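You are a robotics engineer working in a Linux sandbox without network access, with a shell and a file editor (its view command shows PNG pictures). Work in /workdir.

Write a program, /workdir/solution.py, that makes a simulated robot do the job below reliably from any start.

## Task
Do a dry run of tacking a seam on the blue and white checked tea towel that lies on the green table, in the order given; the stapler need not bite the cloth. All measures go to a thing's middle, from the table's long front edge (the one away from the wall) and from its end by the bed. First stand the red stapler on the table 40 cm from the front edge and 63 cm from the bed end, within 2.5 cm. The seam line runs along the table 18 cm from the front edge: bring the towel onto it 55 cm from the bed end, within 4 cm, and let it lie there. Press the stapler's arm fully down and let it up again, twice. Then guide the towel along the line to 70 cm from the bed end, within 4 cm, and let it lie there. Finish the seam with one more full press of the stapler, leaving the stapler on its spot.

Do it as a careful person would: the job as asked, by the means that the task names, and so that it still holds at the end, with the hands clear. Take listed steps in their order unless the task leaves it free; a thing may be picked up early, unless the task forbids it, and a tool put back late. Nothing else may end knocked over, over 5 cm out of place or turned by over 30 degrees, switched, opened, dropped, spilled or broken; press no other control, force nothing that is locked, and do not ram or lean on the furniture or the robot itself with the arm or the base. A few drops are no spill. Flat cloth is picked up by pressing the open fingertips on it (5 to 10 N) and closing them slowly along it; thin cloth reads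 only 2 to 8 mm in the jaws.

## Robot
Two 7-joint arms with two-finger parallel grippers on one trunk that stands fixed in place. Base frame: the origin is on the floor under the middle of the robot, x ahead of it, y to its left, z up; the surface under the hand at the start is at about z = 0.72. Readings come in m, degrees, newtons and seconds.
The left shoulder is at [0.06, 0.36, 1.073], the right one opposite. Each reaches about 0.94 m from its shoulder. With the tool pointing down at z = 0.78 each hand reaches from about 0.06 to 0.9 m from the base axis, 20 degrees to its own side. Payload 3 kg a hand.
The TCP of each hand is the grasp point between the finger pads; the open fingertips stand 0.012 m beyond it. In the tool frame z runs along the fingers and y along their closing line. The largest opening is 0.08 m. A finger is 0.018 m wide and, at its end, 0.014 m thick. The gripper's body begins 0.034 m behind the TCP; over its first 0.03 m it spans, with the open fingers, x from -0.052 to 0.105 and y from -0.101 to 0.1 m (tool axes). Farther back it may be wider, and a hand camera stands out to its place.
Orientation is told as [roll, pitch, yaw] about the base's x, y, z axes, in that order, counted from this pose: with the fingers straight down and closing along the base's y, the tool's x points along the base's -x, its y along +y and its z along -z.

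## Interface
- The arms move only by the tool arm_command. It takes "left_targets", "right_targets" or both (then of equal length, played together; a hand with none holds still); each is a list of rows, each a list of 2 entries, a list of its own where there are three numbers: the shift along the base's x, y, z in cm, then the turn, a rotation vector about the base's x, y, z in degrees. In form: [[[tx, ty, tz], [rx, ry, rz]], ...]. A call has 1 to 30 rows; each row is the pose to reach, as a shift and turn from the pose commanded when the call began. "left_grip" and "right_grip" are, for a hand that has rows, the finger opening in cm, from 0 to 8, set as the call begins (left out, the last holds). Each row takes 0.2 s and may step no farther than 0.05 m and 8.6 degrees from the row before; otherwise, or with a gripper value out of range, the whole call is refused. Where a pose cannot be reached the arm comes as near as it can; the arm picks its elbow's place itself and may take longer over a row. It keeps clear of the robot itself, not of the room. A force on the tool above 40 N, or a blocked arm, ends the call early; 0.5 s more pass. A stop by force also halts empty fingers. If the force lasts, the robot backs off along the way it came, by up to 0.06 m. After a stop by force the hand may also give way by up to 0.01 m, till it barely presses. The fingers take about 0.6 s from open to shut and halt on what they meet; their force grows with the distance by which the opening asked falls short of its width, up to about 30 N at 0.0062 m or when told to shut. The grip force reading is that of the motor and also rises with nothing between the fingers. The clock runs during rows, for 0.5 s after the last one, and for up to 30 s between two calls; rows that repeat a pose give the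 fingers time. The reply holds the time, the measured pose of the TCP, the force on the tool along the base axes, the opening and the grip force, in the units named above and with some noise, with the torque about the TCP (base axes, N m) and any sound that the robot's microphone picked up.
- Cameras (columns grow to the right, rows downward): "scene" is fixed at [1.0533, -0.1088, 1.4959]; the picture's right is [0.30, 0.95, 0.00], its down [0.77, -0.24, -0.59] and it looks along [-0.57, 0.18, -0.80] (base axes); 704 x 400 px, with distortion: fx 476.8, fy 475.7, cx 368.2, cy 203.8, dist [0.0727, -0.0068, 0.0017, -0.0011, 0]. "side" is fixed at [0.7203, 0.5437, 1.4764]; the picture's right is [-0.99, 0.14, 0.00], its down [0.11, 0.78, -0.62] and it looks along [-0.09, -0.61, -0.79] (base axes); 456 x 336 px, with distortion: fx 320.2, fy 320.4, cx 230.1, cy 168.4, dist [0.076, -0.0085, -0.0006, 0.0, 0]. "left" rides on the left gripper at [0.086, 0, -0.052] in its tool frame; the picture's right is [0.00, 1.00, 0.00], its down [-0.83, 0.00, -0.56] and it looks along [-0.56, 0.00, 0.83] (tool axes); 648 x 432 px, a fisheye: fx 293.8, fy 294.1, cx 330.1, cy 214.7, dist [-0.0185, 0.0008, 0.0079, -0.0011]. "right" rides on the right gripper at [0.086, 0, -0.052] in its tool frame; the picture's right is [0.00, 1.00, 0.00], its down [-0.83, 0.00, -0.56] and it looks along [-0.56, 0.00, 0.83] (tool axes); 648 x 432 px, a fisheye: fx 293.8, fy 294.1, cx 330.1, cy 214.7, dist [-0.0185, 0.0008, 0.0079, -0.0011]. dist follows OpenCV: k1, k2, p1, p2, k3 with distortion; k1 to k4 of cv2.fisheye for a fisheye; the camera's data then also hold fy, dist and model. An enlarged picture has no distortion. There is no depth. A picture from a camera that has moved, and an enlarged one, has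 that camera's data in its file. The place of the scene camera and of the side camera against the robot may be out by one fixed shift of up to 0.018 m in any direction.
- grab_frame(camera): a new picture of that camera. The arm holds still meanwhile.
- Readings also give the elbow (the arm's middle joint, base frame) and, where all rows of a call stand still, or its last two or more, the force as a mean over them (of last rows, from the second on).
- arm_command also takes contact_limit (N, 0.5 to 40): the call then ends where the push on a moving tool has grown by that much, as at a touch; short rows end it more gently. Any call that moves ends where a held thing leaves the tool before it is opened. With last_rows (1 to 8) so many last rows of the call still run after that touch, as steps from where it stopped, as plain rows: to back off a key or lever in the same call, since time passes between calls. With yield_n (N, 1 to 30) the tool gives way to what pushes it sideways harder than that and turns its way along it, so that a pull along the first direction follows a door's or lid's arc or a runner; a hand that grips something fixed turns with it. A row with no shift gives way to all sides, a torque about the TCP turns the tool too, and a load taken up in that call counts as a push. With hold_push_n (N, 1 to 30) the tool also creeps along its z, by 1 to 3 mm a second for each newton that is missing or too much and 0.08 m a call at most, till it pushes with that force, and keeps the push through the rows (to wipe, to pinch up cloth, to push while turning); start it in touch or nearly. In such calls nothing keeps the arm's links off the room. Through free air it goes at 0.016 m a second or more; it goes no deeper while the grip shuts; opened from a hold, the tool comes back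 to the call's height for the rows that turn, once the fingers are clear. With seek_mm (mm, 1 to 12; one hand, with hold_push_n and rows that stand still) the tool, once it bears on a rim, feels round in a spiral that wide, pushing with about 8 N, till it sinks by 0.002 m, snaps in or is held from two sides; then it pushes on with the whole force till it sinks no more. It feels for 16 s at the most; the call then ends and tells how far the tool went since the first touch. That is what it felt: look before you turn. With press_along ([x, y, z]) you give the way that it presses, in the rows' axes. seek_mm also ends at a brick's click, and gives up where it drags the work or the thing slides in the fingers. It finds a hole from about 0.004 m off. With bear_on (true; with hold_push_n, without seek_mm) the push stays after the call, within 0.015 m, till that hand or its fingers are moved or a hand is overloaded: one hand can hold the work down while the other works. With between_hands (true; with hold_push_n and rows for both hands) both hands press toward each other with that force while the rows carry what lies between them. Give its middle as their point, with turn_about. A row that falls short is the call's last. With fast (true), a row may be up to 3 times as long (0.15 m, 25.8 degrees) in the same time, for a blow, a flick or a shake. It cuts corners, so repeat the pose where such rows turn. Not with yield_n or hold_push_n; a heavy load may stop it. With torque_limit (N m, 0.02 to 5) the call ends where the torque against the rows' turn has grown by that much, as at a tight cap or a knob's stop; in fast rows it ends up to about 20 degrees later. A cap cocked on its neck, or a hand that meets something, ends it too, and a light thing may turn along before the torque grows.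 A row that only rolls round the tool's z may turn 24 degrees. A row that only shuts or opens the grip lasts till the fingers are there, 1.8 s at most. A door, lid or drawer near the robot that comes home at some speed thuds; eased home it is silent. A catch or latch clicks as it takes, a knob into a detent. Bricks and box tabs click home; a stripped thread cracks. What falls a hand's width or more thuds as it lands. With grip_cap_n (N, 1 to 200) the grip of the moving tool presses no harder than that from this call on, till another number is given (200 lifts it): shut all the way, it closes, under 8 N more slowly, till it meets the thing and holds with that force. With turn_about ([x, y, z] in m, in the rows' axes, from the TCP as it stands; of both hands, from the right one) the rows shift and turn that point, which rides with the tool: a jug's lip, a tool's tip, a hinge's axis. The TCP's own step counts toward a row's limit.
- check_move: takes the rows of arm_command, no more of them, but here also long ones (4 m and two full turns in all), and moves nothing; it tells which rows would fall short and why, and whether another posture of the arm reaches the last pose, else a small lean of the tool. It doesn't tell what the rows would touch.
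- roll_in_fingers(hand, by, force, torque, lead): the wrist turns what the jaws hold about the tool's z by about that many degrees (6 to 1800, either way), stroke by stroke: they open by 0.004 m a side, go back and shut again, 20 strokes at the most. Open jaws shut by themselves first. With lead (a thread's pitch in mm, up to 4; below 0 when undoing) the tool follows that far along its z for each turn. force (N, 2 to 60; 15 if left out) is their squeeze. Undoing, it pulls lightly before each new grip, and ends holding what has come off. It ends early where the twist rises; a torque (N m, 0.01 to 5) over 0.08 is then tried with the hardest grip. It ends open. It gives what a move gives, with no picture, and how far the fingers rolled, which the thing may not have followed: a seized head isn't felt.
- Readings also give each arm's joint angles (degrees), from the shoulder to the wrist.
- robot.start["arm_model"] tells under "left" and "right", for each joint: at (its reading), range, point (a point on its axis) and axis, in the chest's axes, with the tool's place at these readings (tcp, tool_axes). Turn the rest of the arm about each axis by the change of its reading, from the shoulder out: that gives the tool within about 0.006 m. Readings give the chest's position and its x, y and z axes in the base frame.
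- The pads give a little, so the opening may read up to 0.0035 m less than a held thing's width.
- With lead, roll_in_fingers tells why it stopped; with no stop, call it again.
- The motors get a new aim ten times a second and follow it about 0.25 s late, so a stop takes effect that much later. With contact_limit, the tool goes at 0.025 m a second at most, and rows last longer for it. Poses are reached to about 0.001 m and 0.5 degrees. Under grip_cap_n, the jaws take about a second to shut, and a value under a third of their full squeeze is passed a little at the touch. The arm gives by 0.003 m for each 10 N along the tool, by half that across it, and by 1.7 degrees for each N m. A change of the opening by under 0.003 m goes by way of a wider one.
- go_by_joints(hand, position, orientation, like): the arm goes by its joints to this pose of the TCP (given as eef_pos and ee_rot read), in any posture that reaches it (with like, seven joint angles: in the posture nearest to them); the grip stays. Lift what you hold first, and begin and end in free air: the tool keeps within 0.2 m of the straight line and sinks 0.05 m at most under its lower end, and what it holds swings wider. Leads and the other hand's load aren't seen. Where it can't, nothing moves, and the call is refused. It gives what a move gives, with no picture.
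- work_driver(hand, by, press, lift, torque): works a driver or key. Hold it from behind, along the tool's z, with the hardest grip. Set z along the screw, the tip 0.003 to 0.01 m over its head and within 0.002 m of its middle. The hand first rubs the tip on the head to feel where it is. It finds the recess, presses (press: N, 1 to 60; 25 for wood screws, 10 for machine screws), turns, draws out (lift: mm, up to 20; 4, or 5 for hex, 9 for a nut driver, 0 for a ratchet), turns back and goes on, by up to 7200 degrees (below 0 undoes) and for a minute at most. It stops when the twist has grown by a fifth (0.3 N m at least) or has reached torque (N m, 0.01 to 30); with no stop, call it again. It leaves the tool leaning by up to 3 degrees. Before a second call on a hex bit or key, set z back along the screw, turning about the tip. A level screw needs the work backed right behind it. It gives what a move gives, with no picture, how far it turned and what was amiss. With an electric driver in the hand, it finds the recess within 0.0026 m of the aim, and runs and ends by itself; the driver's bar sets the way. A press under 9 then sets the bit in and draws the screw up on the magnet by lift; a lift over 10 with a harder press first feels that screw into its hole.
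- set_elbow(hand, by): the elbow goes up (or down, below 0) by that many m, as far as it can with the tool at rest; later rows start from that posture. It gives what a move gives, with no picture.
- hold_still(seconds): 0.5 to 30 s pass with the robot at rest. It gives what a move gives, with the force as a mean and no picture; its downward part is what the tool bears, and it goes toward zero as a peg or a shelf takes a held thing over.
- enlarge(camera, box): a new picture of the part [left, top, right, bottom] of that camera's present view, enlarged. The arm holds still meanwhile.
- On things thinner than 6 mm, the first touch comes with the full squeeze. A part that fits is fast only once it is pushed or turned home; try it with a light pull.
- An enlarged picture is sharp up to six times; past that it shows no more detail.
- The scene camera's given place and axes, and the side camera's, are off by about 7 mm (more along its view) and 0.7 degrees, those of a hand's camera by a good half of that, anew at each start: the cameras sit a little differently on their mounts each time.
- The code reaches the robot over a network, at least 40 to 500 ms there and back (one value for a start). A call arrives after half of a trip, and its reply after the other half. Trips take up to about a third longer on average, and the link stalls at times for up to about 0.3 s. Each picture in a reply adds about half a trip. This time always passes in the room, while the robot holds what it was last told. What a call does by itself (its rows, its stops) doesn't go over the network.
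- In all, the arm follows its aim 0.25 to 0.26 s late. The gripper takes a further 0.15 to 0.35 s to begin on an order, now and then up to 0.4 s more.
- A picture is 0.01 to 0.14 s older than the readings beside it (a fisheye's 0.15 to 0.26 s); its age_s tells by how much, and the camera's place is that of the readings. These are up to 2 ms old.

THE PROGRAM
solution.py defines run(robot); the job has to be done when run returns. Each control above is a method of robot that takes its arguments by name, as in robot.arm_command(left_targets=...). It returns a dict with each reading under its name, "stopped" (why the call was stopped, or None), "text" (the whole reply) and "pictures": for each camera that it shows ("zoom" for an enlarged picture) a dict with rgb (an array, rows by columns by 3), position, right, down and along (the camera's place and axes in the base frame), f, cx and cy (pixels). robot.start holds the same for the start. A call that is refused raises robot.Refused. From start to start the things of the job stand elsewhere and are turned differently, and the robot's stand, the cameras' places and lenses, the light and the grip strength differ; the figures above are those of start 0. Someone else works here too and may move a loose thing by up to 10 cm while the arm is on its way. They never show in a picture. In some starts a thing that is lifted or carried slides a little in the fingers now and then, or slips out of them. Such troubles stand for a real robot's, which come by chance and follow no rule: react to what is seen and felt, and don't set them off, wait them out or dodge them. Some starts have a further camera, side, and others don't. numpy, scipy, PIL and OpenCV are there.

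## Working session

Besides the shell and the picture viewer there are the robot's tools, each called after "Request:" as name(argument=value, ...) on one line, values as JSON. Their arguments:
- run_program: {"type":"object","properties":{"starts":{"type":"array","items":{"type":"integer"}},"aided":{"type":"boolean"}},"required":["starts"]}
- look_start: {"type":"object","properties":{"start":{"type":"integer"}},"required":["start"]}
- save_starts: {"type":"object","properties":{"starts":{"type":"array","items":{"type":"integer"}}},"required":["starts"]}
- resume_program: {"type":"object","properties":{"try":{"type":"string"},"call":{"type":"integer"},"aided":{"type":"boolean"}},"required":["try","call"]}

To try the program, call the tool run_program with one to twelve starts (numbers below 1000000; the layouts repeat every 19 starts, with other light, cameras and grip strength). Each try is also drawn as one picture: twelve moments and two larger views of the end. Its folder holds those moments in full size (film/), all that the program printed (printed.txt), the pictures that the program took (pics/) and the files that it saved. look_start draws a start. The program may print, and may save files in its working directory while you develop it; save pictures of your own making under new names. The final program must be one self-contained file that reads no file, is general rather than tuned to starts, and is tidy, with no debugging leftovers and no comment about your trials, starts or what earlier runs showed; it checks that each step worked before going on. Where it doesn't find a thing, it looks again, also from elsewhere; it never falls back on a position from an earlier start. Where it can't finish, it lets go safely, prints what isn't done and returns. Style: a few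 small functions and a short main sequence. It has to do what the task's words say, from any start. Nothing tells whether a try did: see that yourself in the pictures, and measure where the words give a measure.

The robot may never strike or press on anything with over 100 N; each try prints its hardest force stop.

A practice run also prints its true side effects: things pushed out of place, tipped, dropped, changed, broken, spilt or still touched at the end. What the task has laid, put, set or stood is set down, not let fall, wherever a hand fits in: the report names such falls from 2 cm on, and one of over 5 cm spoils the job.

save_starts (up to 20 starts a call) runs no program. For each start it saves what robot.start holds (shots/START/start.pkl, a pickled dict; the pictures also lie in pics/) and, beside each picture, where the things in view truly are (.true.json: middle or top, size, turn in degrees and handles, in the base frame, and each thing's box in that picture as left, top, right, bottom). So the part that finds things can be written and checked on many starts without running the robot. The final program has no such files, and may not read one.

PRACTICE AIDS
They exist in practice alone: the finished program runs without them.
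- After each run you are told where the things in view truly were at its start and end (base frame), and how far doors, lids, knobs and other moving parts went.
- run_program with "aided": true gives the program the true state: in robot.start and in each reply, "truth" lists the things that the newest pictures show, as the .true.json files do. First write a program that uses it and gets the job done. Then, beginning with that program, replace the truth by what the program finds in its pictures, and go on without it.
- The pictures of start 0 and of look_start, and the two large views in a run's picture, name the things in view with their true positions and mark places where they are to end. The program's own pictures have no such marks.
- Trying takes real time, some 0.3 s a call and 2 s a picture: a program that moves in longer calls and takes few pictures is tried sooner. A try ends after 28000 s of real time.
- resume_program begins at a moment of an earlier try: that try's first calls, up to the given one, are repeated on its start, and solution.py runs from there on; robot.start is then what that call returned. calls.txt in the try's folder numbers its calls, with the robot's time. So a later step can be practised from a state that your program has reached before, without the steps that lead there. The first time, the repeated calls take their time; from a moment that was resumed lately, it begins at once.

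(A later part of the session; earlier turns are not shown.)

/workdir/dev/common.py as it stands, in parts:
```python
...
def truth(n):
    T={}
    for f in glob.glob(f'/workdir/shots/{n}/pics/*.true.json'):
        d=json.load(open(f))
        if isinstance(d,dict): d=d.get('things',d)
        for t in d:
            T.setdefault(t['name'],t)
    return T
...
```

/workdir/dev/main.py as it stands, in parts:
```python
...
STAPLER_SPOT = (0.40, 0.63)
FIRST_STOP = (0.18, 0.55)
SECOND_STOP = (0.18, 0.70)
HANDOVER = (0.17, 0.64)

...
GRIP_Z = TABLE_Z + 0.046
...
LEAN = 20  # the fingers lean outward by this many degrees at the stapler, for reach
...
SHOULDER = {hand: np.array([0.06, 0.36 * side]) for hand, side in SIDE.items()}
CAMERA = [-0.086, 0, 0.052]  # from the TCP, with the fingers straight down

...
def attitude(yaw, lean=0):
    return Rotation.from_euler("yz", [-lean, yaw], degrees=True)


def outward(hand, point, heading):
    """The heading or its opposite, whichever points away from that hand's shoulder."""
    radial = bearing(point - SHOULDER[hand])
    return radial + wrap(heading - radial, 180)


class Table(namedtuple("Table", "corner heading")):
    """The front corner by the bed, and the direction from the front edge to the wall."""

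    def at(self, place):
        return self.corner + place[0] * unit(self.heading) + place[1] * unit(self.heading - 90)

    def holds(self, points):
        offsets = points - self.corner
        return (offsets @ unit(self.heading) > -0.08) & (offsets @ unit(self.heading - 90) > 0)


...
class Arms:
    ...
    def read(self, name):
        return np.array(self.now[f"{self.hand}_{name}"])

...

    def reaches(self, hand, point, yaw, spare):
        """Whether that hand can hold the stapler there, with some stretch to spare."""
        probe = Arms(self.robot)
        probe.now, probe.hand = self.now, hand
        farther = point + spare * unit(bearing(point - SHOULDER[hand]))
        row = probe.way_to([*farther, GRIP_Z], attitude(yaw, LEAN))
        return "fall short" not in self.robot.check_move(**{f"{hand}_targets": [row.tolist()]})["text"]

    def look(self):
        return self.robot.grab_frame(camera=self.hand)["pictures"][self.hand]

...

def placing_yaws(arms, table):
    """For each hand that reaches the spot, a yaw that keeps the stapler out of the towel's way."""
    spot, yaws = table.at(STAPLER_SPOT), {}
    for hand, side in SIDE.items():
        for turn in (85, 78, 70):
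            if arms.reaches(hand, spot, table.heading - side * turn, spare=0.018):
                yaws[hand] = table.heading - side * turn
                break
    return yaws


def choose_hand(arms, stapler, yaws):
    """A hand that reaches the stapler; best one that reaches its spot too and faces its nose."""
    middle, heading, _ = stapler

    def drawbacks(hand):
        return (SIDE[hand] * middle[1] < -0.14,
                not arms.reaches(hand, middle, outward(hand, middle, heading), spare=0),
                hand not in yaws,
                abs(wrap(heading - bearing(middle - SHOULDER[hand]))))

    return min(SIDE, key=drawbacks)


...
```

```bash
cd /workdir; sed -e "s/{'left_grip': 8} //; s/{'right_grip': 8} //; s/stopped in row/ST/; s/(left hand): the force on the tool changed.*//; s/, /,/g" runs/008_start0/log.txt | cut -c1-200
```

```text
t=2.2 r n=8 p=[0.4,-0.4986,1.0796] r=[0.1,-0.1,0.0] F=[-0.2,0.5,-0.2] o=0.0798 g=0.2  
t=5.1 l n=8 p=[0.3758,0.4488,1.1045] r=[0.0,9.8,-0.1] F=[0.1,-0.1,-0.5] o=0.0801 g=0.0  
   pic left stapler [0.708,-0.157,0.736] 0.0 0 tea towel [0.61,0.342,0.723]  
t=8.3 l n=7 p=[0.4816,0.6161,0.9341] r=[0.0,10.2,0.0] F=[0.3,-0.4,0.1] o=0.0801 g=0.1  
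   pic left stapler [0.708,-0.157,0.736] 0.0 0 tea towel [0.61,0.342,0.723]  
t=12.3 l n=16 p=[0.4735,0.0138,0.9336] r=[0.1,10.3,0.0] F=[0.8,0.0,-0.5] o=0.0801 g=0.0  
   pic left stapler [0.708,-0.157,0.736] 0.0 0 tea towel [0.61,0.342,0.723]  
== measure_table Table([0.405  0.6466],0.16) spot [0.8068 0.0178]
== placing_yaws {'left': np.float64(-69.83660931306724)}
t=16.0 l n=13 p=[0.4004,0.5011,1.0795] r=[-0.2,-0.4,0.0] F=[-0.7,0.1,-0.6] o=0.0801 g=0.1  
t=18.0 r n=7 p=[0.4607,-0.2358,1.0826] r=[0.0,3.0,-0.2] F=[0.3,-0.4,-0.1] o=0.0798 g=0.1  
   pic right stapler [0.708,-0.157,0.736] 0.0 0 tea towel [0.61,0.342,0.723]  
== see_stapler Stapler([ 0.6994 -0.1582],1.5,1.4)
== choose_hand 'right'
t=20.6 r n=8 p=[0.6779,-0.1574,0.8816] r=[-0.1,-19.9,1.7] F=[-0.6,0.6,0.2] o=0.0798 g=0.0  
t=21.5 r n=2 p=[0.6813,-0.1589,0.8219] r=[-0.1,-20.1,1.6] F=[-0.6,-0.4,0.6] o=0.0798 g=0.0  
   pic right stapler [0.708,-0.157,0.736] 0.0 0 tea towel [0.61,0.342,0.723]  
== see_stapler Stapler([ 0.7018 -0.1581],-0.5,0.6)
>> carry_stapler
t=24.7 r n=12 {'contact_limit': 4} p=[0.7013,-0.1586,0.7654] r=[-0.1,-19.9,-0.4] F=[0.1,0.2,0.1] o=0.0798 g=0.1  
t=26.6 r n=4 {'right_grip': 0} p=[0.7013,-0.1583,0.7654] r=[-0.2,-20.1,-0.3] F=[-0.6,0.7,3.2] o=0.0354 g=29.4  
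t=28.0 r n=4 {} p=[0.7015,-0.1581,0.7948] r=[-0.1,-19.9,-0.4] F=[0.8,-0.3,-2.7] o=0.0354 g=30.3  
t=30.8 r n=11 {} p=[0.5778,0.0071,0.7965] r=[0.3,-20.0,-0.1] F=[0.5,-0.2,-1.4] o=0.0354 g=30.2  
t=35.0 r n=20 {'contact_limit': 3} p=[0.5769,0.0072,0.7663] r=[0.3,-19.8,-0.1] F=[0.0,-0.4,-0.5] o=0.0354 g=29.9 ST 18 (right hand): the force on the tool changed by as much as was asked; the 
t=36.3 r n=2 p=[0.5772,0.0071,0.7659] r=[0.1,-20.1,0.0] F=[0.1,0.0,0.2] o=0.0801 g=0.1  
t=37.5 r n=3 {} p=[0.577,0.0067,0.8146] r=[0.1,-20.1,0.0] F=[0.7,-0.7,-0.2] o=0.0801 g=0.1  
== carry_stapler Stapler([0.5778 0.0071],-0.1,0.0)
== choose_hand 'right'
t=38.3 r n=1 p=[0.5583,0.0064,0.8209] r=[0.1,-20.2,-0.1] F=[0.6,0.2,-0.8] o=0.0801 g=0.1  
   pic right stapler [0.584,0.008,0.736] 0.0 0 tea towel [0.61,0.342,0.723]  
== see_stapler Stapler([0.577  0.0062],-0.3,0.6)
>> carry_stapler
t=41.4 r n=12 {'contact_limit': 4} p=[0.5765,0.0069,0.767] r=[0.1,-20.1,-0.5] F=[-0.1,-0.5,-1.0] o=0.0801 g=0.0  
t=43.4 r n=4 {'right_grip': 0} p=[0.5766,0.0072,0.7677] r=[0.0,-19.7,-0.4] F=[0.9,0.8,-0.2] o=0.0357 g=29.9  
t=44.7 r n=4 {} p=[0.5761,0.0065,0.7971] r=[0.1,-19.6,-0.4] F=[-0.7,-0.4,-2.3] o=0.0357 g=29.8  
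t=45.5 r n=1 {} p=[0.5774,0.007,0.7961] r=[-0.1,-20.1,0.1] F=[0.1,0.0,-2.4] o=0.0357 g=29.8  
t=49.5 r n=20 {'contact_limit': 3} p=[0.5772,0.008,0.7676] r=[-0.1,-19.9,0.1] F=[0.3,0.4,-0.1] o=0.0357 g=30.2 ST 17 (right hand): the force on the tool changed by as much as was asked; the 
t=51.2 r n=2 p=[0.577,0.007,0.7673] r=[-0.2,-20.1,0.2] F=[0.8,-0.5,1.2] o=0.0802 g=0.1  
t=52.4 r n=3 {} p=[0.5767,0.0083,0.8177] r=[-0.3,-20.0,0.2] F=[0.4,-0.3,0.0] o=0.0802 g=0.0  
== carry_stapler Stapler([0.5774 0.007 ],0.1,0.0)
== choose_hand 'right'
t=53.2 r n=1 p=[0.559,0.0056,0.8211] r=[0.3,-20.3,-0.1] F=[-0.2,-0.3,-0.3] o=0.0802 g=0.0  
   pic right stapler [0.584,0.008,0.736] 1.0 0 tea towel [0.61,0.342,0.723]  
== see_stapler Stapler([0.5791 0.0055],-0.0,0.6)
>> carry_stapler
t=56.3 r n=12 {'contact_limit': 4} p=[0.5784,0.0064,0.7651] r=[-0.3,-20.0,0.2] F=[-0.7,0.4,0.6] o=0.0802 g=0.0  
t=58.3 r n=4 {'right_grip': 0} p=[0.5784,0.0065,0.7654] r=[-0.3,-19.9,0.2] F=[0.4,-0.1,0.9] o=0.0355 g=29.6  
t=59.6 r n=4 {} p=[0.5784,0.0062,0.7953] r=[-0.3,-19.9,0.1] F=[-0.3,0.2,-2.2] o=0.0355 g=29.9  
t=60.4 r n=1 {} p=[0.5766,0.0072,0.7959] r=[0.2,-20.0,0.0] F=[-0.5,-1.0,-3.0] o=0.0355 g=30.4  
t=64.4 r n=19 {'contact_limit': 3} p=[0.5764,0.0076,0.766] r=[0.2,-19.9,0.0] F=[-0.2,0.4,-0.3] o=0.0355 g=30.2 ST 17 (right hand): the force on the tool changed by as much as was asked; the 
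t=66.0 r n=2 p=[0.5765,0.0076,0.766] r=[0.2,-19.8,0.5] F=[-0.1,-0.1,0.3] o=0.0797 g=0.2  
t=67.2 r n=3 {} p=[0.5772,0.0071,0.8165] r=[0.2,-19.9,0.5] F=[0.5,0.2,1.0] o=0.0797 g=0.0  
== carry_stapler Stapler([0.5766 0.0072],0.0,0.0)
== choose_hand 'right'
t=68.0 r n=1 p=[0.5569,0.0066,0.8205] r=[0.2,-20.0,-0.1] F=[-0.2,0.1,0.1] o=0.0797 g=0.0  
   pic right stapler [0.582,0.009,0.736] 0.0 0 tea towel [0.61,0.342,0.723]  
== see_stapler Stapler([0.5759 0.0085],-0.2,0.6)
>> carry_stapler
t=71.1 r n=12 {'contact_limit': 4} p=[0.5751,0.009,0.7665] r=[0.1,-20.1,-0.4] F=[0.3,-1.4,-0.1] o=0.0797 g=0.1  
t=72.8 r n=4 {'right_grip': 0} p=[0.5755,0.0091,0.7663] r=[0.0,-20.1,-0.3] F=[-0.3,1.0,0.7] o=0.0358 g=29.7  
t=74.2 r n=4 {} p=[0.5754,0.0093,0.7955] r=[-0.1,-20.0,-0.3] F=[-0.4,-0.9,-2.5] o=0.0358 g=30.4  
t=75.0 r n=1 {} p=[0.5764,0.0067,0.7959] r=[-0.1,-19.9,0.2] F=[-0.2,0.3,-1.8] o=0.0358 g=30.1  
t=78.9 r n=19 {'contact_limit': 3} p=[0.5764,0.0072,0.7664] r=[-0.1,-20.0,0.2] F=[-0.2,0.6,-1.0] o=0.0358 g=29.9 ST 17 (right hand): the force on the tool changed by as much as was asked; the 
t=80.7 r n=2 p=[0.5764,0.0071,0.7664] r=[0.0,-20.0,0.2] F=[0.3,1.1,-0.1] o=0.0796 g=0.1  
t=81.8 r n=3 {} p=[0.5758,0.0071,0.8168] r=[0.0,-20.0,0.2] F=[0.2,-0.1,0.3] o=0.0796 g=0.1  
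== carry_stapler Stapler([0.5764 0.0067],0.2,0.0)
== choose_hand 'right'
t=82.7 r n=1 p=[0.5562,0.0064,0.8203] r=[0.0,-20.1,0.2] F=[-0.1,-0.8,0.2] o=0.0796 g=0.1  
   pic right stapler [0.583,0.007,0.736] 1.0 0 tea towel [0.61,0.342,0.723]  
== see_stapler Stapler([0.5772 0.0058],0.3,0.6)
>> carry_stapler
t=85.8 r n=12 {'contact_limit': 4} p=[0.5781,0.0063,0.7666] r=[0.0,-20.0,0.2] F=[0.0,0.4,-0.4] o=0.0796 g=0.1  
t=87.5 r n=4 {'right_grip': 0} p=[0.5781,0.0067,0.767] r=[-0.1,-19.9,0.2] F=[0.0,-1.0,1.0] o=0.0356 g=30.4  
t=88.9 r n=4 {} p=[0.5779,0.0057,0.7964] r=[0.0,-19.9,0.2] F=[-0.3,1.0,-2.6] o=0.0356 g=29.6  
t=89.7 r n=1 {} p=[0.5769,0.0074,0.7966] r=[0.0,-19.9,0.2] F=[-1.1,1.4,-2.7] o=0.0356 g=29.6  
t=93.8 r n=20 {'contact_limit': 3} p=[0.5769,0.0071,0.7669] r=[0.0,-19.9,0.2] F=[-1.4,-0.1,-1.3] o=0.0356 g=29.4 ST 18 (right hand): the force on the tool changed by as much as was asked; the 
t=95.5 r n=2 p=[0.5766,0.0073,0.7671] r=[-0.1,-20.1,0.2] F=[-0.4,-0.7,0.9] o=0.0802 g=0.0  
t=96.7 r n=3 {} p=[0.5767,0.0076,0.8171] r=[-0.1,-20.1,0.2] F=[-0.2,0.8,-0.1] o=0.0802 g=0.1  
== carry_stapler Stapler([0.5769 0.0074],0.2,0.0)
== choose_hand 'right'
t=97.5 r n=1 p=[0.5572,0.0066,0.8211] r=[-0.1,-20.2,0.2] F=[0.8,-1.0,0.4] o=0.0802 g=0.1  
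   pic right stapler [0.583,0.007,0.736] 1.0 0 tea towel [0.61,0.342,0.723]  
== see_stapler Stapler([0.5767 0.0057],-0.2,0.6)
>> carry_stapler
t=100.6 r n=12 {'contact_limit': 4} p=[0.5769,0.0062,0.7655] r=[-0.1,-19.8,-0.2] F=[0.0,0.3,0.4] o=0.0802 g=0.1  
t=102.4 r n=4 {'right_grip': 0} p=[0.5769,0.0064,0.7658] r=[-0.1,-19.8,-0.1] F=[0.0,-0.9,0.5] o=0.0356 g=30.9  
t=103.7 r n=4 {} p=[0.5763,0.0063,0.7957] r=[0.0,-19.7,-0.2] F=[-0.5,0.4,-2.5] o=0.0356 g=30.1  
t=104.7 r n=1 {} p=[0.5771,0.0071,0.7961] r=[0.2,-20.2,0.2] F=[-0.4,0.3,-3.0] o=0.0356 g=29.8  
t=108.8 r n=20 {'contact_limit': 3} p=[0.5779,0.007,0.7658] r=[0.1,-19.9,0.1] F=[-0.7,-0.5,-0.6] o=0.0357 g=29.9 ST 18 (right hand): the force on the tool changed by as much as was asked; the 
t=110.4 r n=2 p=[0.5773,0.0068,0.766] r=[-0.1,-20.2,0.3] F=[0.2,0.5,-0.3] o=0.0799 g=0.0  
t=111.5 r n=3 {} p=[0.5771,0.0069,0.8156] r=[-0.1,-20.2,0.3] F=[-0.2,-0.4,0.8] o=0.0799 g=0.1  
== carry_stapler Stapler([0.5771 0.0071],0.2,0.0)
== choose_hand 'right'
t=112.5 r n=1 p=[0.5565,0.0074,0.8211] r=[0.1,-19.7,0.2] F=[-0.6,0.6,-0.5] o=0.0799 g=0.0  
   pic right stapler [0.584,0.008,0.736] 1.0 0 tea towel [0.61,0.342,0.723]  
== see_stapler Stapler([0.577  0.0082],0.3,0.6)
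>> carry_stapler
t=115.6 r n=12 {'contact_limit': 4} p=[0.578,0.0083,0.7662] r=[0.0,-20.2,0.1] F=[-0.2,0.5,-0.7] o=0.0799 g=0.1  
t=117.8 r n=4 {'right_grip': 0} p=[0.578,0.0083,0.7665] r=[0.1,-20.0,0.1] F=[0.7,-0.3,0.2] o=0.0355 g=29.7  
t=119.1 r n=4 {} p=[0.5772,0.0079,0.7957] r=[0.1,-20.0,0.1] F=[0.0,-0.6,-2.0] o=0.0355 g=30.0  
t=119.9 r n=1 {} p=[0.5771,0.0071,0.7963] r=[0.1,-20.0,0.1] F=[-0.2,1.7,-1.7] o=0.0355 g=29.6  
t=123.9 r n=20 {'contact_limit': 3} p=[0.5778,0.0066,0.7667] r=[0.0,-19.9,0.2] F=[0.9,1.2,-2.2] o=0.0355 g=30.0 ST 18 (right hand): the force on the tool changed by as much as was asked; the 
t=125.5 r n=2 p=[0.5781,0.0065,0.767] r=[0.0,-20.4,0.2] F=[-0.7,0.0,0.4] o=0.0801 g=0.0  
t=126.6 r n=3 {} p=[0.5764,0.0068,0.8163] r=[0.0,-20.4,0.3] F=[0.0,-0.4,-1.3] o=0.0801 g=0.0  
== carry_stapler Stapler([0.5771 0.0071],0.1,0.0)
== choose_hand 'right'
t=127.5 r n=1 p=[0.558,0.0072,0.8209] r=[0.2,-19.9,-0.4] F=[0.4,-0.9,0.1] o=0.0801 g=0.0  
   pic right stapler [0.583,0.007,0.736] 1.0 0 tea towel [0.61,0.342,0.723]  
== see_stapler Stapler([0.5769 0.0051],0.0,0.5)
>> carry_stapler
t=130.6 r n=12 {'contact_limit': 4} p=[0.5771,0.005,0.7665] r=[0.1,-19.8,0.2] F=[-0.3,-0.3,0.5] o=0.0801 g=0.0  
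t=132.5 r n=4 {'right_grip': 0} p=[0.577,0.0052,0.7667] r=[0.1,-19.7,0.2] F=[0.7,0.9,1.3] o=0.0355 g=29.6  
t=133.9 r n=4 {} p=[0.577,0.0051,0.7964] r=[0.1,-19.7,0.2] F=[0.2,0.2,-2.6] o=0.0355 g=30.3  
t=134.6 r n=1 {} p=[0.577,0.0073,0.7961] r=[0.0,-20.1,0.2] F=[0.1,-0.4,-2.2] o=0.0355 g=29.7  
t=138.8 r n=20 {'contact_limit': 3} p=[0.5771,0.0076,0.7668] r=[-0.1,-20.0,0.3] F=[0.7,0.5,-0.6] o=0.0355 g=30.3 ST 18 (right hand): the force on the tool changed by as much as was asked; the 
t=140.6 r n=2 p=[0.5774,0.0076,0.7661] r=[-0.3,-20.0,0.4] F=[-0.4,-0.2,-1.2] o=0.0798 g=0.0  
t=141.7 r n=3 {} p=[0.577,0.0069,0.8163] r=[-0.3,-20.0,0.3] F=[0.9,0.4,0.0] o=0.0798 g=0.1  
== carry_stapler Stapler([0.577  0.0073],0.2,0.0)
== choose_hand 'right'
t=142.6 r n=1 p=[0.5567,0.0074,0.8209] r=[0.2,-20.2,0.1] F=[-0.4,-0.9,0.1] o=0.0798 g=0.1  
   pic right stapler [0.584,0.009,0.736] 0.0 0 tea towel [0.61,0.342,0.723]  
== see_stapler Stapler([0.5776 0.0065],-0.3,0.6)
>> carry_stapler
t=145.7 r n=12 {'contact_limit': 4} p=[0.5779,0.0069,0.7671] r=[-0.2,-20.0,-0.1] F=[0.0,0.1,-0.5] o=0.0798 g=0.1  
t=147.8 r n=4 {'right_grip': 0} p=[0.5779,0.0071,0.7672] r=[-0.1,-19.9,-0.1] F=[0.4,1.5,0.4] o=0.0359 g=29.9  
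t=149.2 r n=4 {} p=[0.5785,0.0064,0.7961] r=[-0.2,-19.9,-0.1] F=[-0.2,-0.3,-1.8] o=0.0359 g=30.0  
t=149.9 r n=1 {} p=[0.5765,0.0076,0.7955] r=[-0.2,-19.9,-0.1] F=[0.7,1.7,-1.9] o=0.0359 g=30.0  
t=153.8 r n=19 {'contact_limit': 3} p=[0.5764,0.008,0.7677] r=[-0.2,-19.8,-0.1] F=[-0.1,0.5,-0.6] o=0.0359 g=29.9 ST 17 (right hand): the force on the tool changed by as much as was asked; the 
t=155.4 r n=2 p=[0.5764,0.007,0.767] r=[0.0,-20.0,-0.2] F=[0.3,-1.0,0.5] o=0.08 g=0.0  
t=156.5 r n=3 {} p=[0.576,0.0072,0.8168] r=[0.0,-20.0,-0.2] F=[0.2,-0.1,0.1] o=0.08 g=0.0  
== carry_stapler Stapler([0.5765 0.0076],-0.1,0.0)
== choose_hand 'right'
t=157.4 r n=1 p=[0.5566,0.0071,0.8209] r=[0.1,-20.1,0.2] F=[0.2,0.4,-0.6] o=0.08 g=0.1  
   pic right stapler [0.583,0.009,0.736] 0.0 0 tea towel [0.61,0.342,0.723]  
== see_stapler Stapler([0.5771 0.007 ],-0.4,0.6)
>> carry_stapler
t=160.5 r n=12 {'contact_limit': 4} p=[0.5776,0.0076,0.7657] r=[0.0,-20.0,-0.3] F=[-0.1,-0.2,0.1] o=0.08 g=0.0  
t=162.4 r n=4 {'right_grip': 0} p=[0.5777,0.0076,0.7661] r=[-0.1,-19.8,-0.5] F=[-0.4,-0.7,0.9] o=0.0353 g=30.6  
t=163.8 r n=4 {} p=[0.5778,0.0079,0.796] r=[0.0,-19.8,-0.6] F=[-0.3,0.4,-3.2] o=0.0353 g=30.2  
t=164.5 r n=1 {} p=[0.5762,0.007,0.7962] r=[-0.2,-20.2,0.4] F=[0.1,-1.2,-2.4] o=0.0353 g=30.0  
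t=168.7 r n=20 {'contact_limit': 3} p=[0.5766,0.007,0.7664] r=[-0.2,-20.0,0.5] F=[0.0,-0.2,-1.4] o=0.0357 g=29.9 ST 18 (right hand): the force on the tool changed by as much as was asked; the 
t=170.1 r n=2 p=[0.5765,0.0065,0.7654] r=[0.0,-20.3,0.4] F=[0.0,-0.5,0.7] o=0.0799 g=0.0  
t=171.2 r n=3 {} p=[0.5767,0.0065,0.8154] r=[0.0,-20.3,0.4] F=[-0.3,0.5,-0.3] o=0.0799 g=0.2  
== carry_stapler Stapler([0.5762 0.007 ],0.4,0.0)
t=172.2 r n=2 p=[0.5769,0.0067,0.8153] r=[0.0,-20.3,0.4] F=[-0.2,0.2,0.0] o=0.0799 g=0.0  
t=173.3 r n=3 {} p=[0.5756,0.0067,0.8648] r=[0.0,-20.2,0.4] F=[0.2,0.2,-0.6] o=0.0799 g=0.1  
```

```bash
cd /workdir; python3 - <<'E'
s=open('dev/main.py').read()
a=s.index('    def reaches(self'); b=s.index('    def look(self)')
s=s[:a]+s[b:]
s=s.replace('''class Table(namedtuple''','''def slack(hand, point, yaw):
    """How far that arm is from fully stretched when it holds the stapler at a point."""
    offset = np.append(point - SHOULDER[hand], GRIP_Z - SHOULDER_Z)
    x, y, z = attitude(yaw, LEAN).inv().apply(offset)
    return ARM_LENGTH - np.hypot(np.hypot(x, y) - WRIST[0], z + WRIST[1])


class Table(namedtuple''')
s=s.replace('''CAMERA = [''','''SHOULDER_Z = 1.073
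ARM_LENGTH = 0.719  # from shoulder to wrist
WRIST = (0.088, 0.207)  # beside the tool's axis, and behind the TCP
CAMERA = [''')
s=s.replace('arms.reaches(hand, spot, table.heading - side * turn, spare=0.018)','slack(hand, spot, table.heading - side * turn) > 0.018')
s=s.replace('not arms.reaches(hand, middle, outward(hand, middle, heading), spare=0)','slack(hand, middle, outward(hand, middle, heading)) < 0.005')
s=s.replace('placing_yaws(arms, table)','placing_yaws(table)').replace('choose_hand(arms, stapler','choose_hand(stapler')
open('dev/main.py','w').write(s)
import sys; sys.path.insert(0,'dev')
import main,numpy as np
main.GRIP_Z=0.75
for yaw,lean,x in [(-90,0,.78),(-90,15,.801),(-75,15,.811),(-60,15,.82),(-60,10,.808)]:
    main.LEAN=lean; print(round(main.slack('left',np.array([x,.017]),yaw),4))
main.GRIP_Z=0.766; main.LEAN=20
for x in (.303,.353,.403):
    for y in (.647,.697,.747): print(x,y,main.placing_yaws(main.Table(np.array([x,y]),0)))
E
cat dev/main.py dev/log.py > solution.py
cat > dev/show.sh <<'E'
#!/bin/bash
sed -e "s/{'left_grip': 8} //; s/{'right_grip': 8} //; s/stopped in row/ST/; s/([a-z]* hand): the force on the tool changed.*//; s/, /,/g; s/ g=[0-9.]*//; s/np.float64//g; s/'contact_limit'/cl/; s/'hold_push_n'/hp/" $1/log.txt | cut -c1-220
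E
chmod +x dev/show.sh
```

```text
0.0001
-0.0009
0.0004
0.0003
0.0002
0.303 0.647 {'left': -85, 'right': 85}
0.303 0.697 {'left': -85, 'right': 85}
0.303 0.747 {'left': -85, 'right': 85}
0.353 0.647 {'left': -85, 'right': 85}
0.353 0.697 {'left': -85, 'right': 85}
0.353 0.747 {'left': -85}
0.403 0.647 {'left': -70}
0.403 0.697 {'left': -85}
0.403 0.747 {'left': -85}
```

Request:
run_program(starts=[0], aided=true)

```text
start 0: the program ran to its end; ended at 158 s after 92 calls; force stops 0; side effects: none; picture: runs/009_start0/film.png
truly, at the start (base frame, m): stapler middle [0.708, -0.157, 0.736], turned 0.0 degrees; green table top [0.767, 0.035, 0.72], turned -90.0 degrees; tea towel middle [0.61, 0.342, 0.723], its own corners [[0.443, 0.456, 0.721], [0.445, 0.451, 0.723], [0.452, 0.452, 0.724], [0.456, 0.452, 0.726]], 26% lying open; stapler arm middle [0.709, -0.157, 0.761], turned to -0.0 degrees (shut 0.0, open 9.0); index card middle [0.715, -0.274, 0.72], turned -88.0 degrees; index card middle [0.808, -0.279, 0.72], turned -94.0 degrees; ink pad middle [0.8, -0.424, 0.728], turned -90.0 degrees; rubber stamp middle [0.885, -0.284, 0.759], turned -82.0 degrees
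truly, at the end (base frame, m): stapler middle [0.806, 0.026, 0.736], turned -70.0 degrees; green table top [0.767, 0.035, 0.72], turned -90.0 degrees; tea towel middle [0.59, -0.046, 0.723], its own corners [[0.423, 0.066, 0.721], [0.425, 0.062, 0.723], [0.431, 0.063, 0.724], [0.436, 0.063, 0.726]], 26% lying open; stapler arm middle [0.807, 0.025, 0.761], turned to -0.0 degrees (shut 0.0, open 9.0)
truly, parts that move: stapler arm turns from 0 (shut) to 9 (open) degrees: -0 at the start, -0 to 9 on the way, -0 at the end; front half of issue eighteen turns from 0 (shut) to 178 (open) degrees: -0 at the start, -0 to -0 on the way, -0 at the end; front half of issue sixteen turns from 0 (shut) to 178 (open) degrees: -0 at the start, -0 to -0 on the way, -0 at the end; front half of issue seventeen turns from 0 (shut) to 178 (open) degrees: -0 at the start, -0 to -0 on the way, -0 at the end; front half of issue fifteen turns from 0 (shut) to 178 (open) degrees: -0 at the start, -0 to -0 on the way, -0 at the end; front half of issue fourteen turns from 0 (shut) to 178 (open) degrees: -0 at the start, -0 to -0 on the way, -0 at the end
```

```bash
cd /workdir; dev/show.sh runs/009_start0 | grep -E "==|>>|cl:|hp:|pic" | grep -vE "placing_yaws|choose_hand|None" | tail -n +12
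```

```text
== carry_stapler Stapler([0.5774 0.0104],0.1,0.0)
   pic left stapler [0.584,0.012,0.736] 1.0 0 tea towel [0.61,0.342,0.723]  
== see_stapler Stapler([0.5901 0.009 ],-0.6,0.7)
>> carry_stapler
t=49.3 l n=13 {cl: 4} p=[0.5893,0.0094,0.7663] r=[0.1,-19.9,-0.8] F=[-0.1,0.3,-0.7] o=0.0801  
t=59.5 l n=20 {cl: 3} p=[0.806,0.0212,0.7664] r=[0.3,-19.9,-69.9] F=[-0.5,0.2,-2.4] o=0.0357 ST 18 
== carry_stapler Stapler([0.8054 0.0207],-70.0,0.0)
   pic left stapler [0.806,0.026,0.736] -70.0 0 tea towel [0.61,0.342,0.723]  
== see_stapler Stapler([0.8041 0.0214],-69.9,0.7)
   pic left stapler [0.806,0.026,0.736] -70.0 0 tea towel [0.61,0.342,0.723]  
== see_towel Towel([0.6068 0.3422],-90.0,0.0747,True)
   pic left stapler [0.806,0.026,0.736] -70.0 0 tea towel [0.61,0.342,0.723]  
== see_towel Towel([0.6115 0.3384],-1.1,0.0730,True)
>> slide_towel
   pic left stapler [0.806,0.026,0.736] -70.0 0 tea towel [0.61,0.342,0.723]  
== towel_unmoved True
t=77.3 l n=18 {cl: 3} p=[0.6041,0.2591,0.7364] r=[0.0,0.0,-95.9] F=[-1.6,-0.6,1.9] o=0.0802 ST 17 
t=78.5 l n=3 {hp: 6} p=[0.6039,0.2592,0.7359] r=[0.1,0.0,-95.9] F=[-0.1,-0.9,6.8] o=0.0802  
t=82.9 l n=19 {hp: 6} p=[0.5808,0.0218,0.7358] r=[-0.1,0.1,-94.6] F=[1.8,2.1,4.9] o=0.0802  
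   pic left stapler [0.806,0.026,0.736] -70.0 0 tea towel [0.585,0.105,0.723]  
== see_towel Towel([0.5867 0.1002],-89.5,0.0734,True)
   pic left stapler [0.806,0.026,0.736] -70.0 0 tea towel [0.585,0.105,0.723]  
== see_stapler Stapler([0.8055 0.0204],-69.1,0.6)
   pic left stapler [0.806,0.026,0.736] -70.0 0 tea towel [0.585,0.105,0.723]  
== towel_unmoved True
>> press_stapler
t=96.6 l n=15 {cl: 2} p=[0.7903,0.0619,0.7897] r=[0.2,-12.1,-69.1] F=[0.1,-0.4,0.9] o=0.0001 ST 12 
t=99.9 l n=14 {hp: 15} p=[0.7894,0.0658,0.7758] r=[0.5,-12.3,-69.1] F=[-2.3,-1.2,14.7] o=0.0001  ['heard: thud']
   pic left stapler [0.806,0.026,0.736] -70.0 0 tea towel [0.585,0.105,0.723]  
== see_stapler Stapler([0.8055 0.0214],-69.6,0.7)
>> press_stapler
t=108.7 l n=15 {cl: 2} p=[0.7895,0.0631,0.7909] r=[0.3,-11.8,-69.9] F=[0.4,-1.1,0.7] o=0.0 ST 11 
t=112.0 l n=14 {hp: 15} p=[0.7875,0.0667,0.7753] r=[0.6,-12.0,-70.0] F=[-4.1,-2.1,15.7] o=0.0  ['heard: thud']
   pic left stapler [0.806,0.026,0.736] -70.0 0 tea towel [0.585,0.105,0.723]  
== see_stapler Stapler([0.8056 0.0217],-69.6,0.6)
   pic left stapler [0.806,0.026,0.736] -70.0 0 tea towel [0.585,0.105,0.723]  
== see_towel Towel([0.5828 0.1036],-89.2,0.0729,True)
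>> slide_towel
   pic left stapler [0.806,0.026,0.736] -70.0 0 tea towel [0.585,0.105,0.723]  
== towel_unmoved True
t=126.5 l n=18 {cl: 3} p=[0.5848,0.0226,0.7364] r=[0.0,0.1,-88.6] F=[-0.3,0.2,0.5] o=0.0797 ST 17 
t=127.7 l n=3 {hp: 6} p=[0.5849,0.0229,0.736] r=[0.1,-0.1,-88.6] F=[-1.1,-0.5,4.8] o=0.0797  
t=130.6 l n=12 {hp: 6} p=[0.5889,-0.1282,0.7358] r=[0.0,0.2,-88.9] F=[-0.5,2.6,6.4] o=0.0797  
   pic left stapler [0.806,0.026,0.736] -70.0 0 tea towel [0.59,-0.046,0.723]  
== see_towel Towel([ 0.5905 -0.0492],-90.0,0.0732,True)
   pic left stapler [0.806,0.026,0.736] -70.0 0 tea towel [0.59,-0.046,0.723]  
== see_stapler Stapler([0.8068 0.0217],-69.4,0.6)
   pic left stapler [0.806,0.026,0.736] -70.0 0 tea towel [0.59,-0.046,0.723]  
== towel_unmoved True
>> press_stapler
t=144.3 l n=15 {cl: 2} p=[0.7913,0.0645,0.7896] r=[0.3,-11.9,-69.4] F=[-0.1,-0.5,0.5] o=0.0 ST 12 
t=147.7 l n=14 {hp: 15} p=[0.7895,0.0677,0.7754] r=[0.5,-12.1,-69.5] F=[-3.8,-1.3,15.8] o=0.0  ['heard: thud']
   pic left stapler [0.806,0.026,0.736] -70.0 0 tea towel [0.59,-0.046,0.723]  
== see_stapler Stapler([0.8062 0.0214],-69.4,0.7)
   pic left stapler [0.806,0.026,0.736] -70.0 0 tea towel [0.59,-0.046,0.723]  
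== see_towel Towel([ 0.5887 -0.05  ],-90.0,0.0734,True)
```

View /workdir/runs/009_start0/film.png

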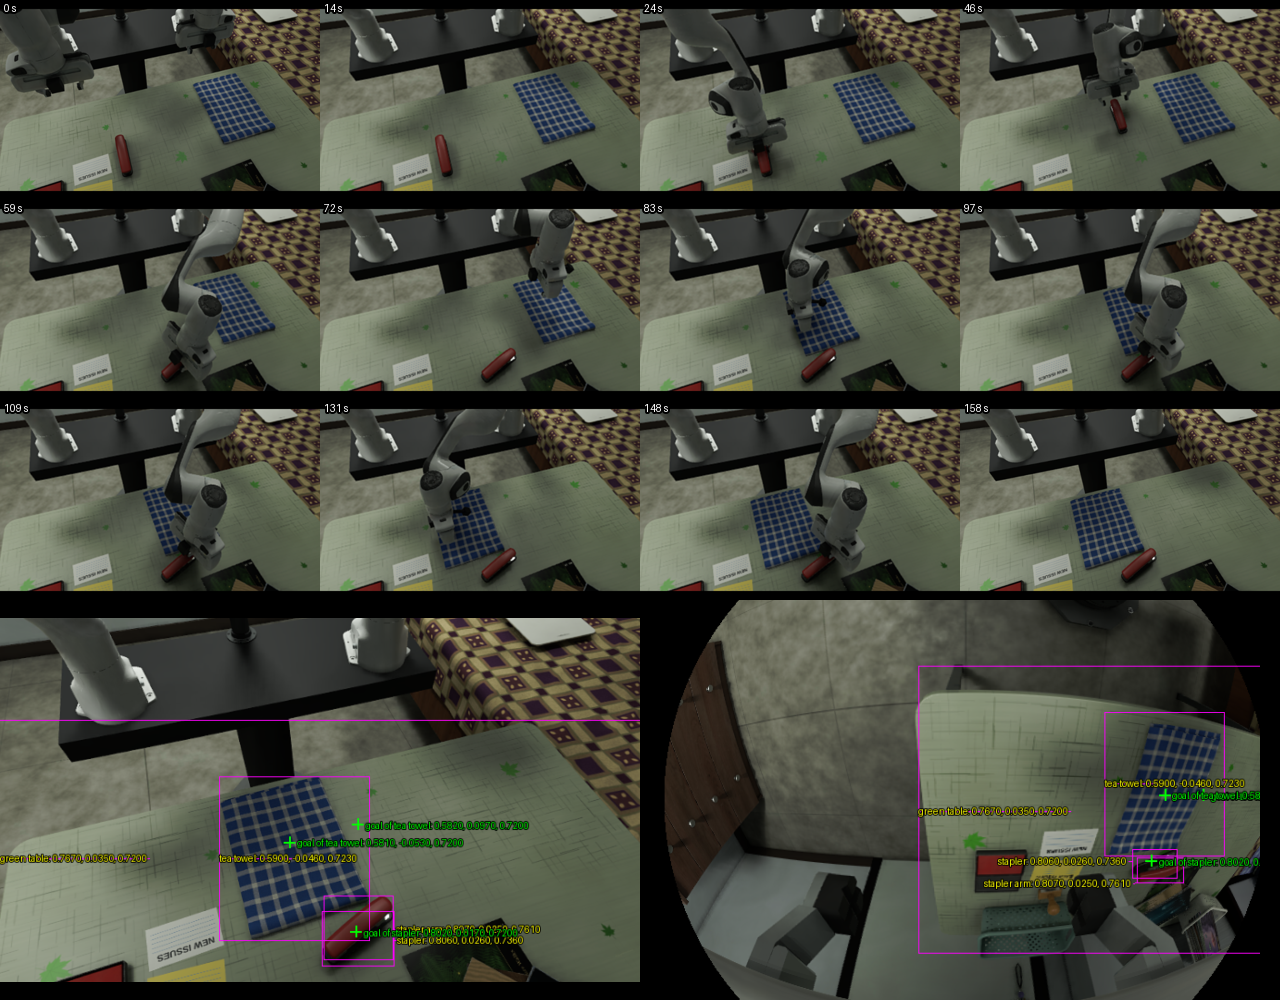

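```bash
cd /workdir; python3 - <<'E'
s=open('dev/main.py').read()
s=s.replace('''FIRST_STOP = (0.18, 0.55)
SECOND_STOP = (0.18, 0.70)
''','''CLEARANCE = 0.008  # keeps the towel's far edge off the stapler
FIRST_STOP = (0.18 - CLEARANCE, 0.55)
SECOND_STOP = (0.18 - CLEARANCE, 0.70)
''')
open('dev/main.py','w').write(s)
E
cat dev/main.py dev/log.py > solution.py
cat > dev/summ.py <<'E'
import sys,re,glob; sys.path.insert(0,'/workdir/dev')
from common import *
np.set_printoptions(precision=0,suppress=True)
for d in sorted(glob.glob(f'/workdir/runs/{sys.argv[1]}_start*'),key=lambda d:int(d.split('start')[1])):
    n=int(d.split('start')[1]); T=truth(n%19); t=np.array(T['green table']['top'][:2])
    gs,g1,g2=t+[.035,-.018],t+[-.185,.062],t+[-.1855,-.088]
    L=open(d+'/log.txt').read().split('\n'); ev=[]; S=W=None; k=0; hand=''; act=False; worst=0
    for l in L:
        if l.startswith('t='): hand=l.split()[1]; tt=l.split()[0]
        if l.startswith('   pic'):
            for nm in ('stapler','tea towel'):
                m=re.search(nm+r' \[([^\]]*)\]',l)
                if m:
                    v=np.array(eval(m[1]))[:2]; old=S if nm=='stapler' else W
                    if old is not None and np.linalg.norm(v-old)>0.006 and act!=nm: ev.append(f'MOVED-{nm}{(v-old)*1000}')
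                    if nm=='stapler': S=v
                    else: W=v
                    if act==nm: act=False
        if l.startswith('>> carry'): ev.append('carry-'+hand); act='stapler'
        if l.startswith('>> slide'): ev.append('slide'); act='tea towel'
        if l.startswith('== see_towel Towel'): Wm=np.array([float(x) for x in re.search(r'\[([^\]]*)\]',l)[1].split()])
        if l.startswith('>> press'):
            k+=1
            if k!=2: ev.append(f'(S{(S-gs)*1000} W{(W-(g1 if k<3 else g2))*1000})' if S is not None else f'(Wseen{(Wm-(g1 if k<3 else g2))*1000})')
        if "hold_push_n': 1" in l:
            p=eval(re.search(r'p=(\[[^\]]*\])',l)[1]); F=eval(re.search(r'F=(\[[^\]]*\])',l)[1]); ev.append(f'press-{hand}:{p[2]:.4f}/{F[2]:.0f}N')
        if re.match('== (see_.*None|towel_unmoved False)',l): ev.append(l[3:])
        if 'stopped' in l and 'changed by as much' not in l: ev.append('STOP:'+l.split('stopped')[1][:80])
        if 'heard' in l and "hold_push_n': 1" not in l: ev.append(l[l.index('heard'):])
    print(n,n%19,tt,' '.join(ev),open(d+'/printed.txt').read()[:200])
E
```

```text
(no output)
```

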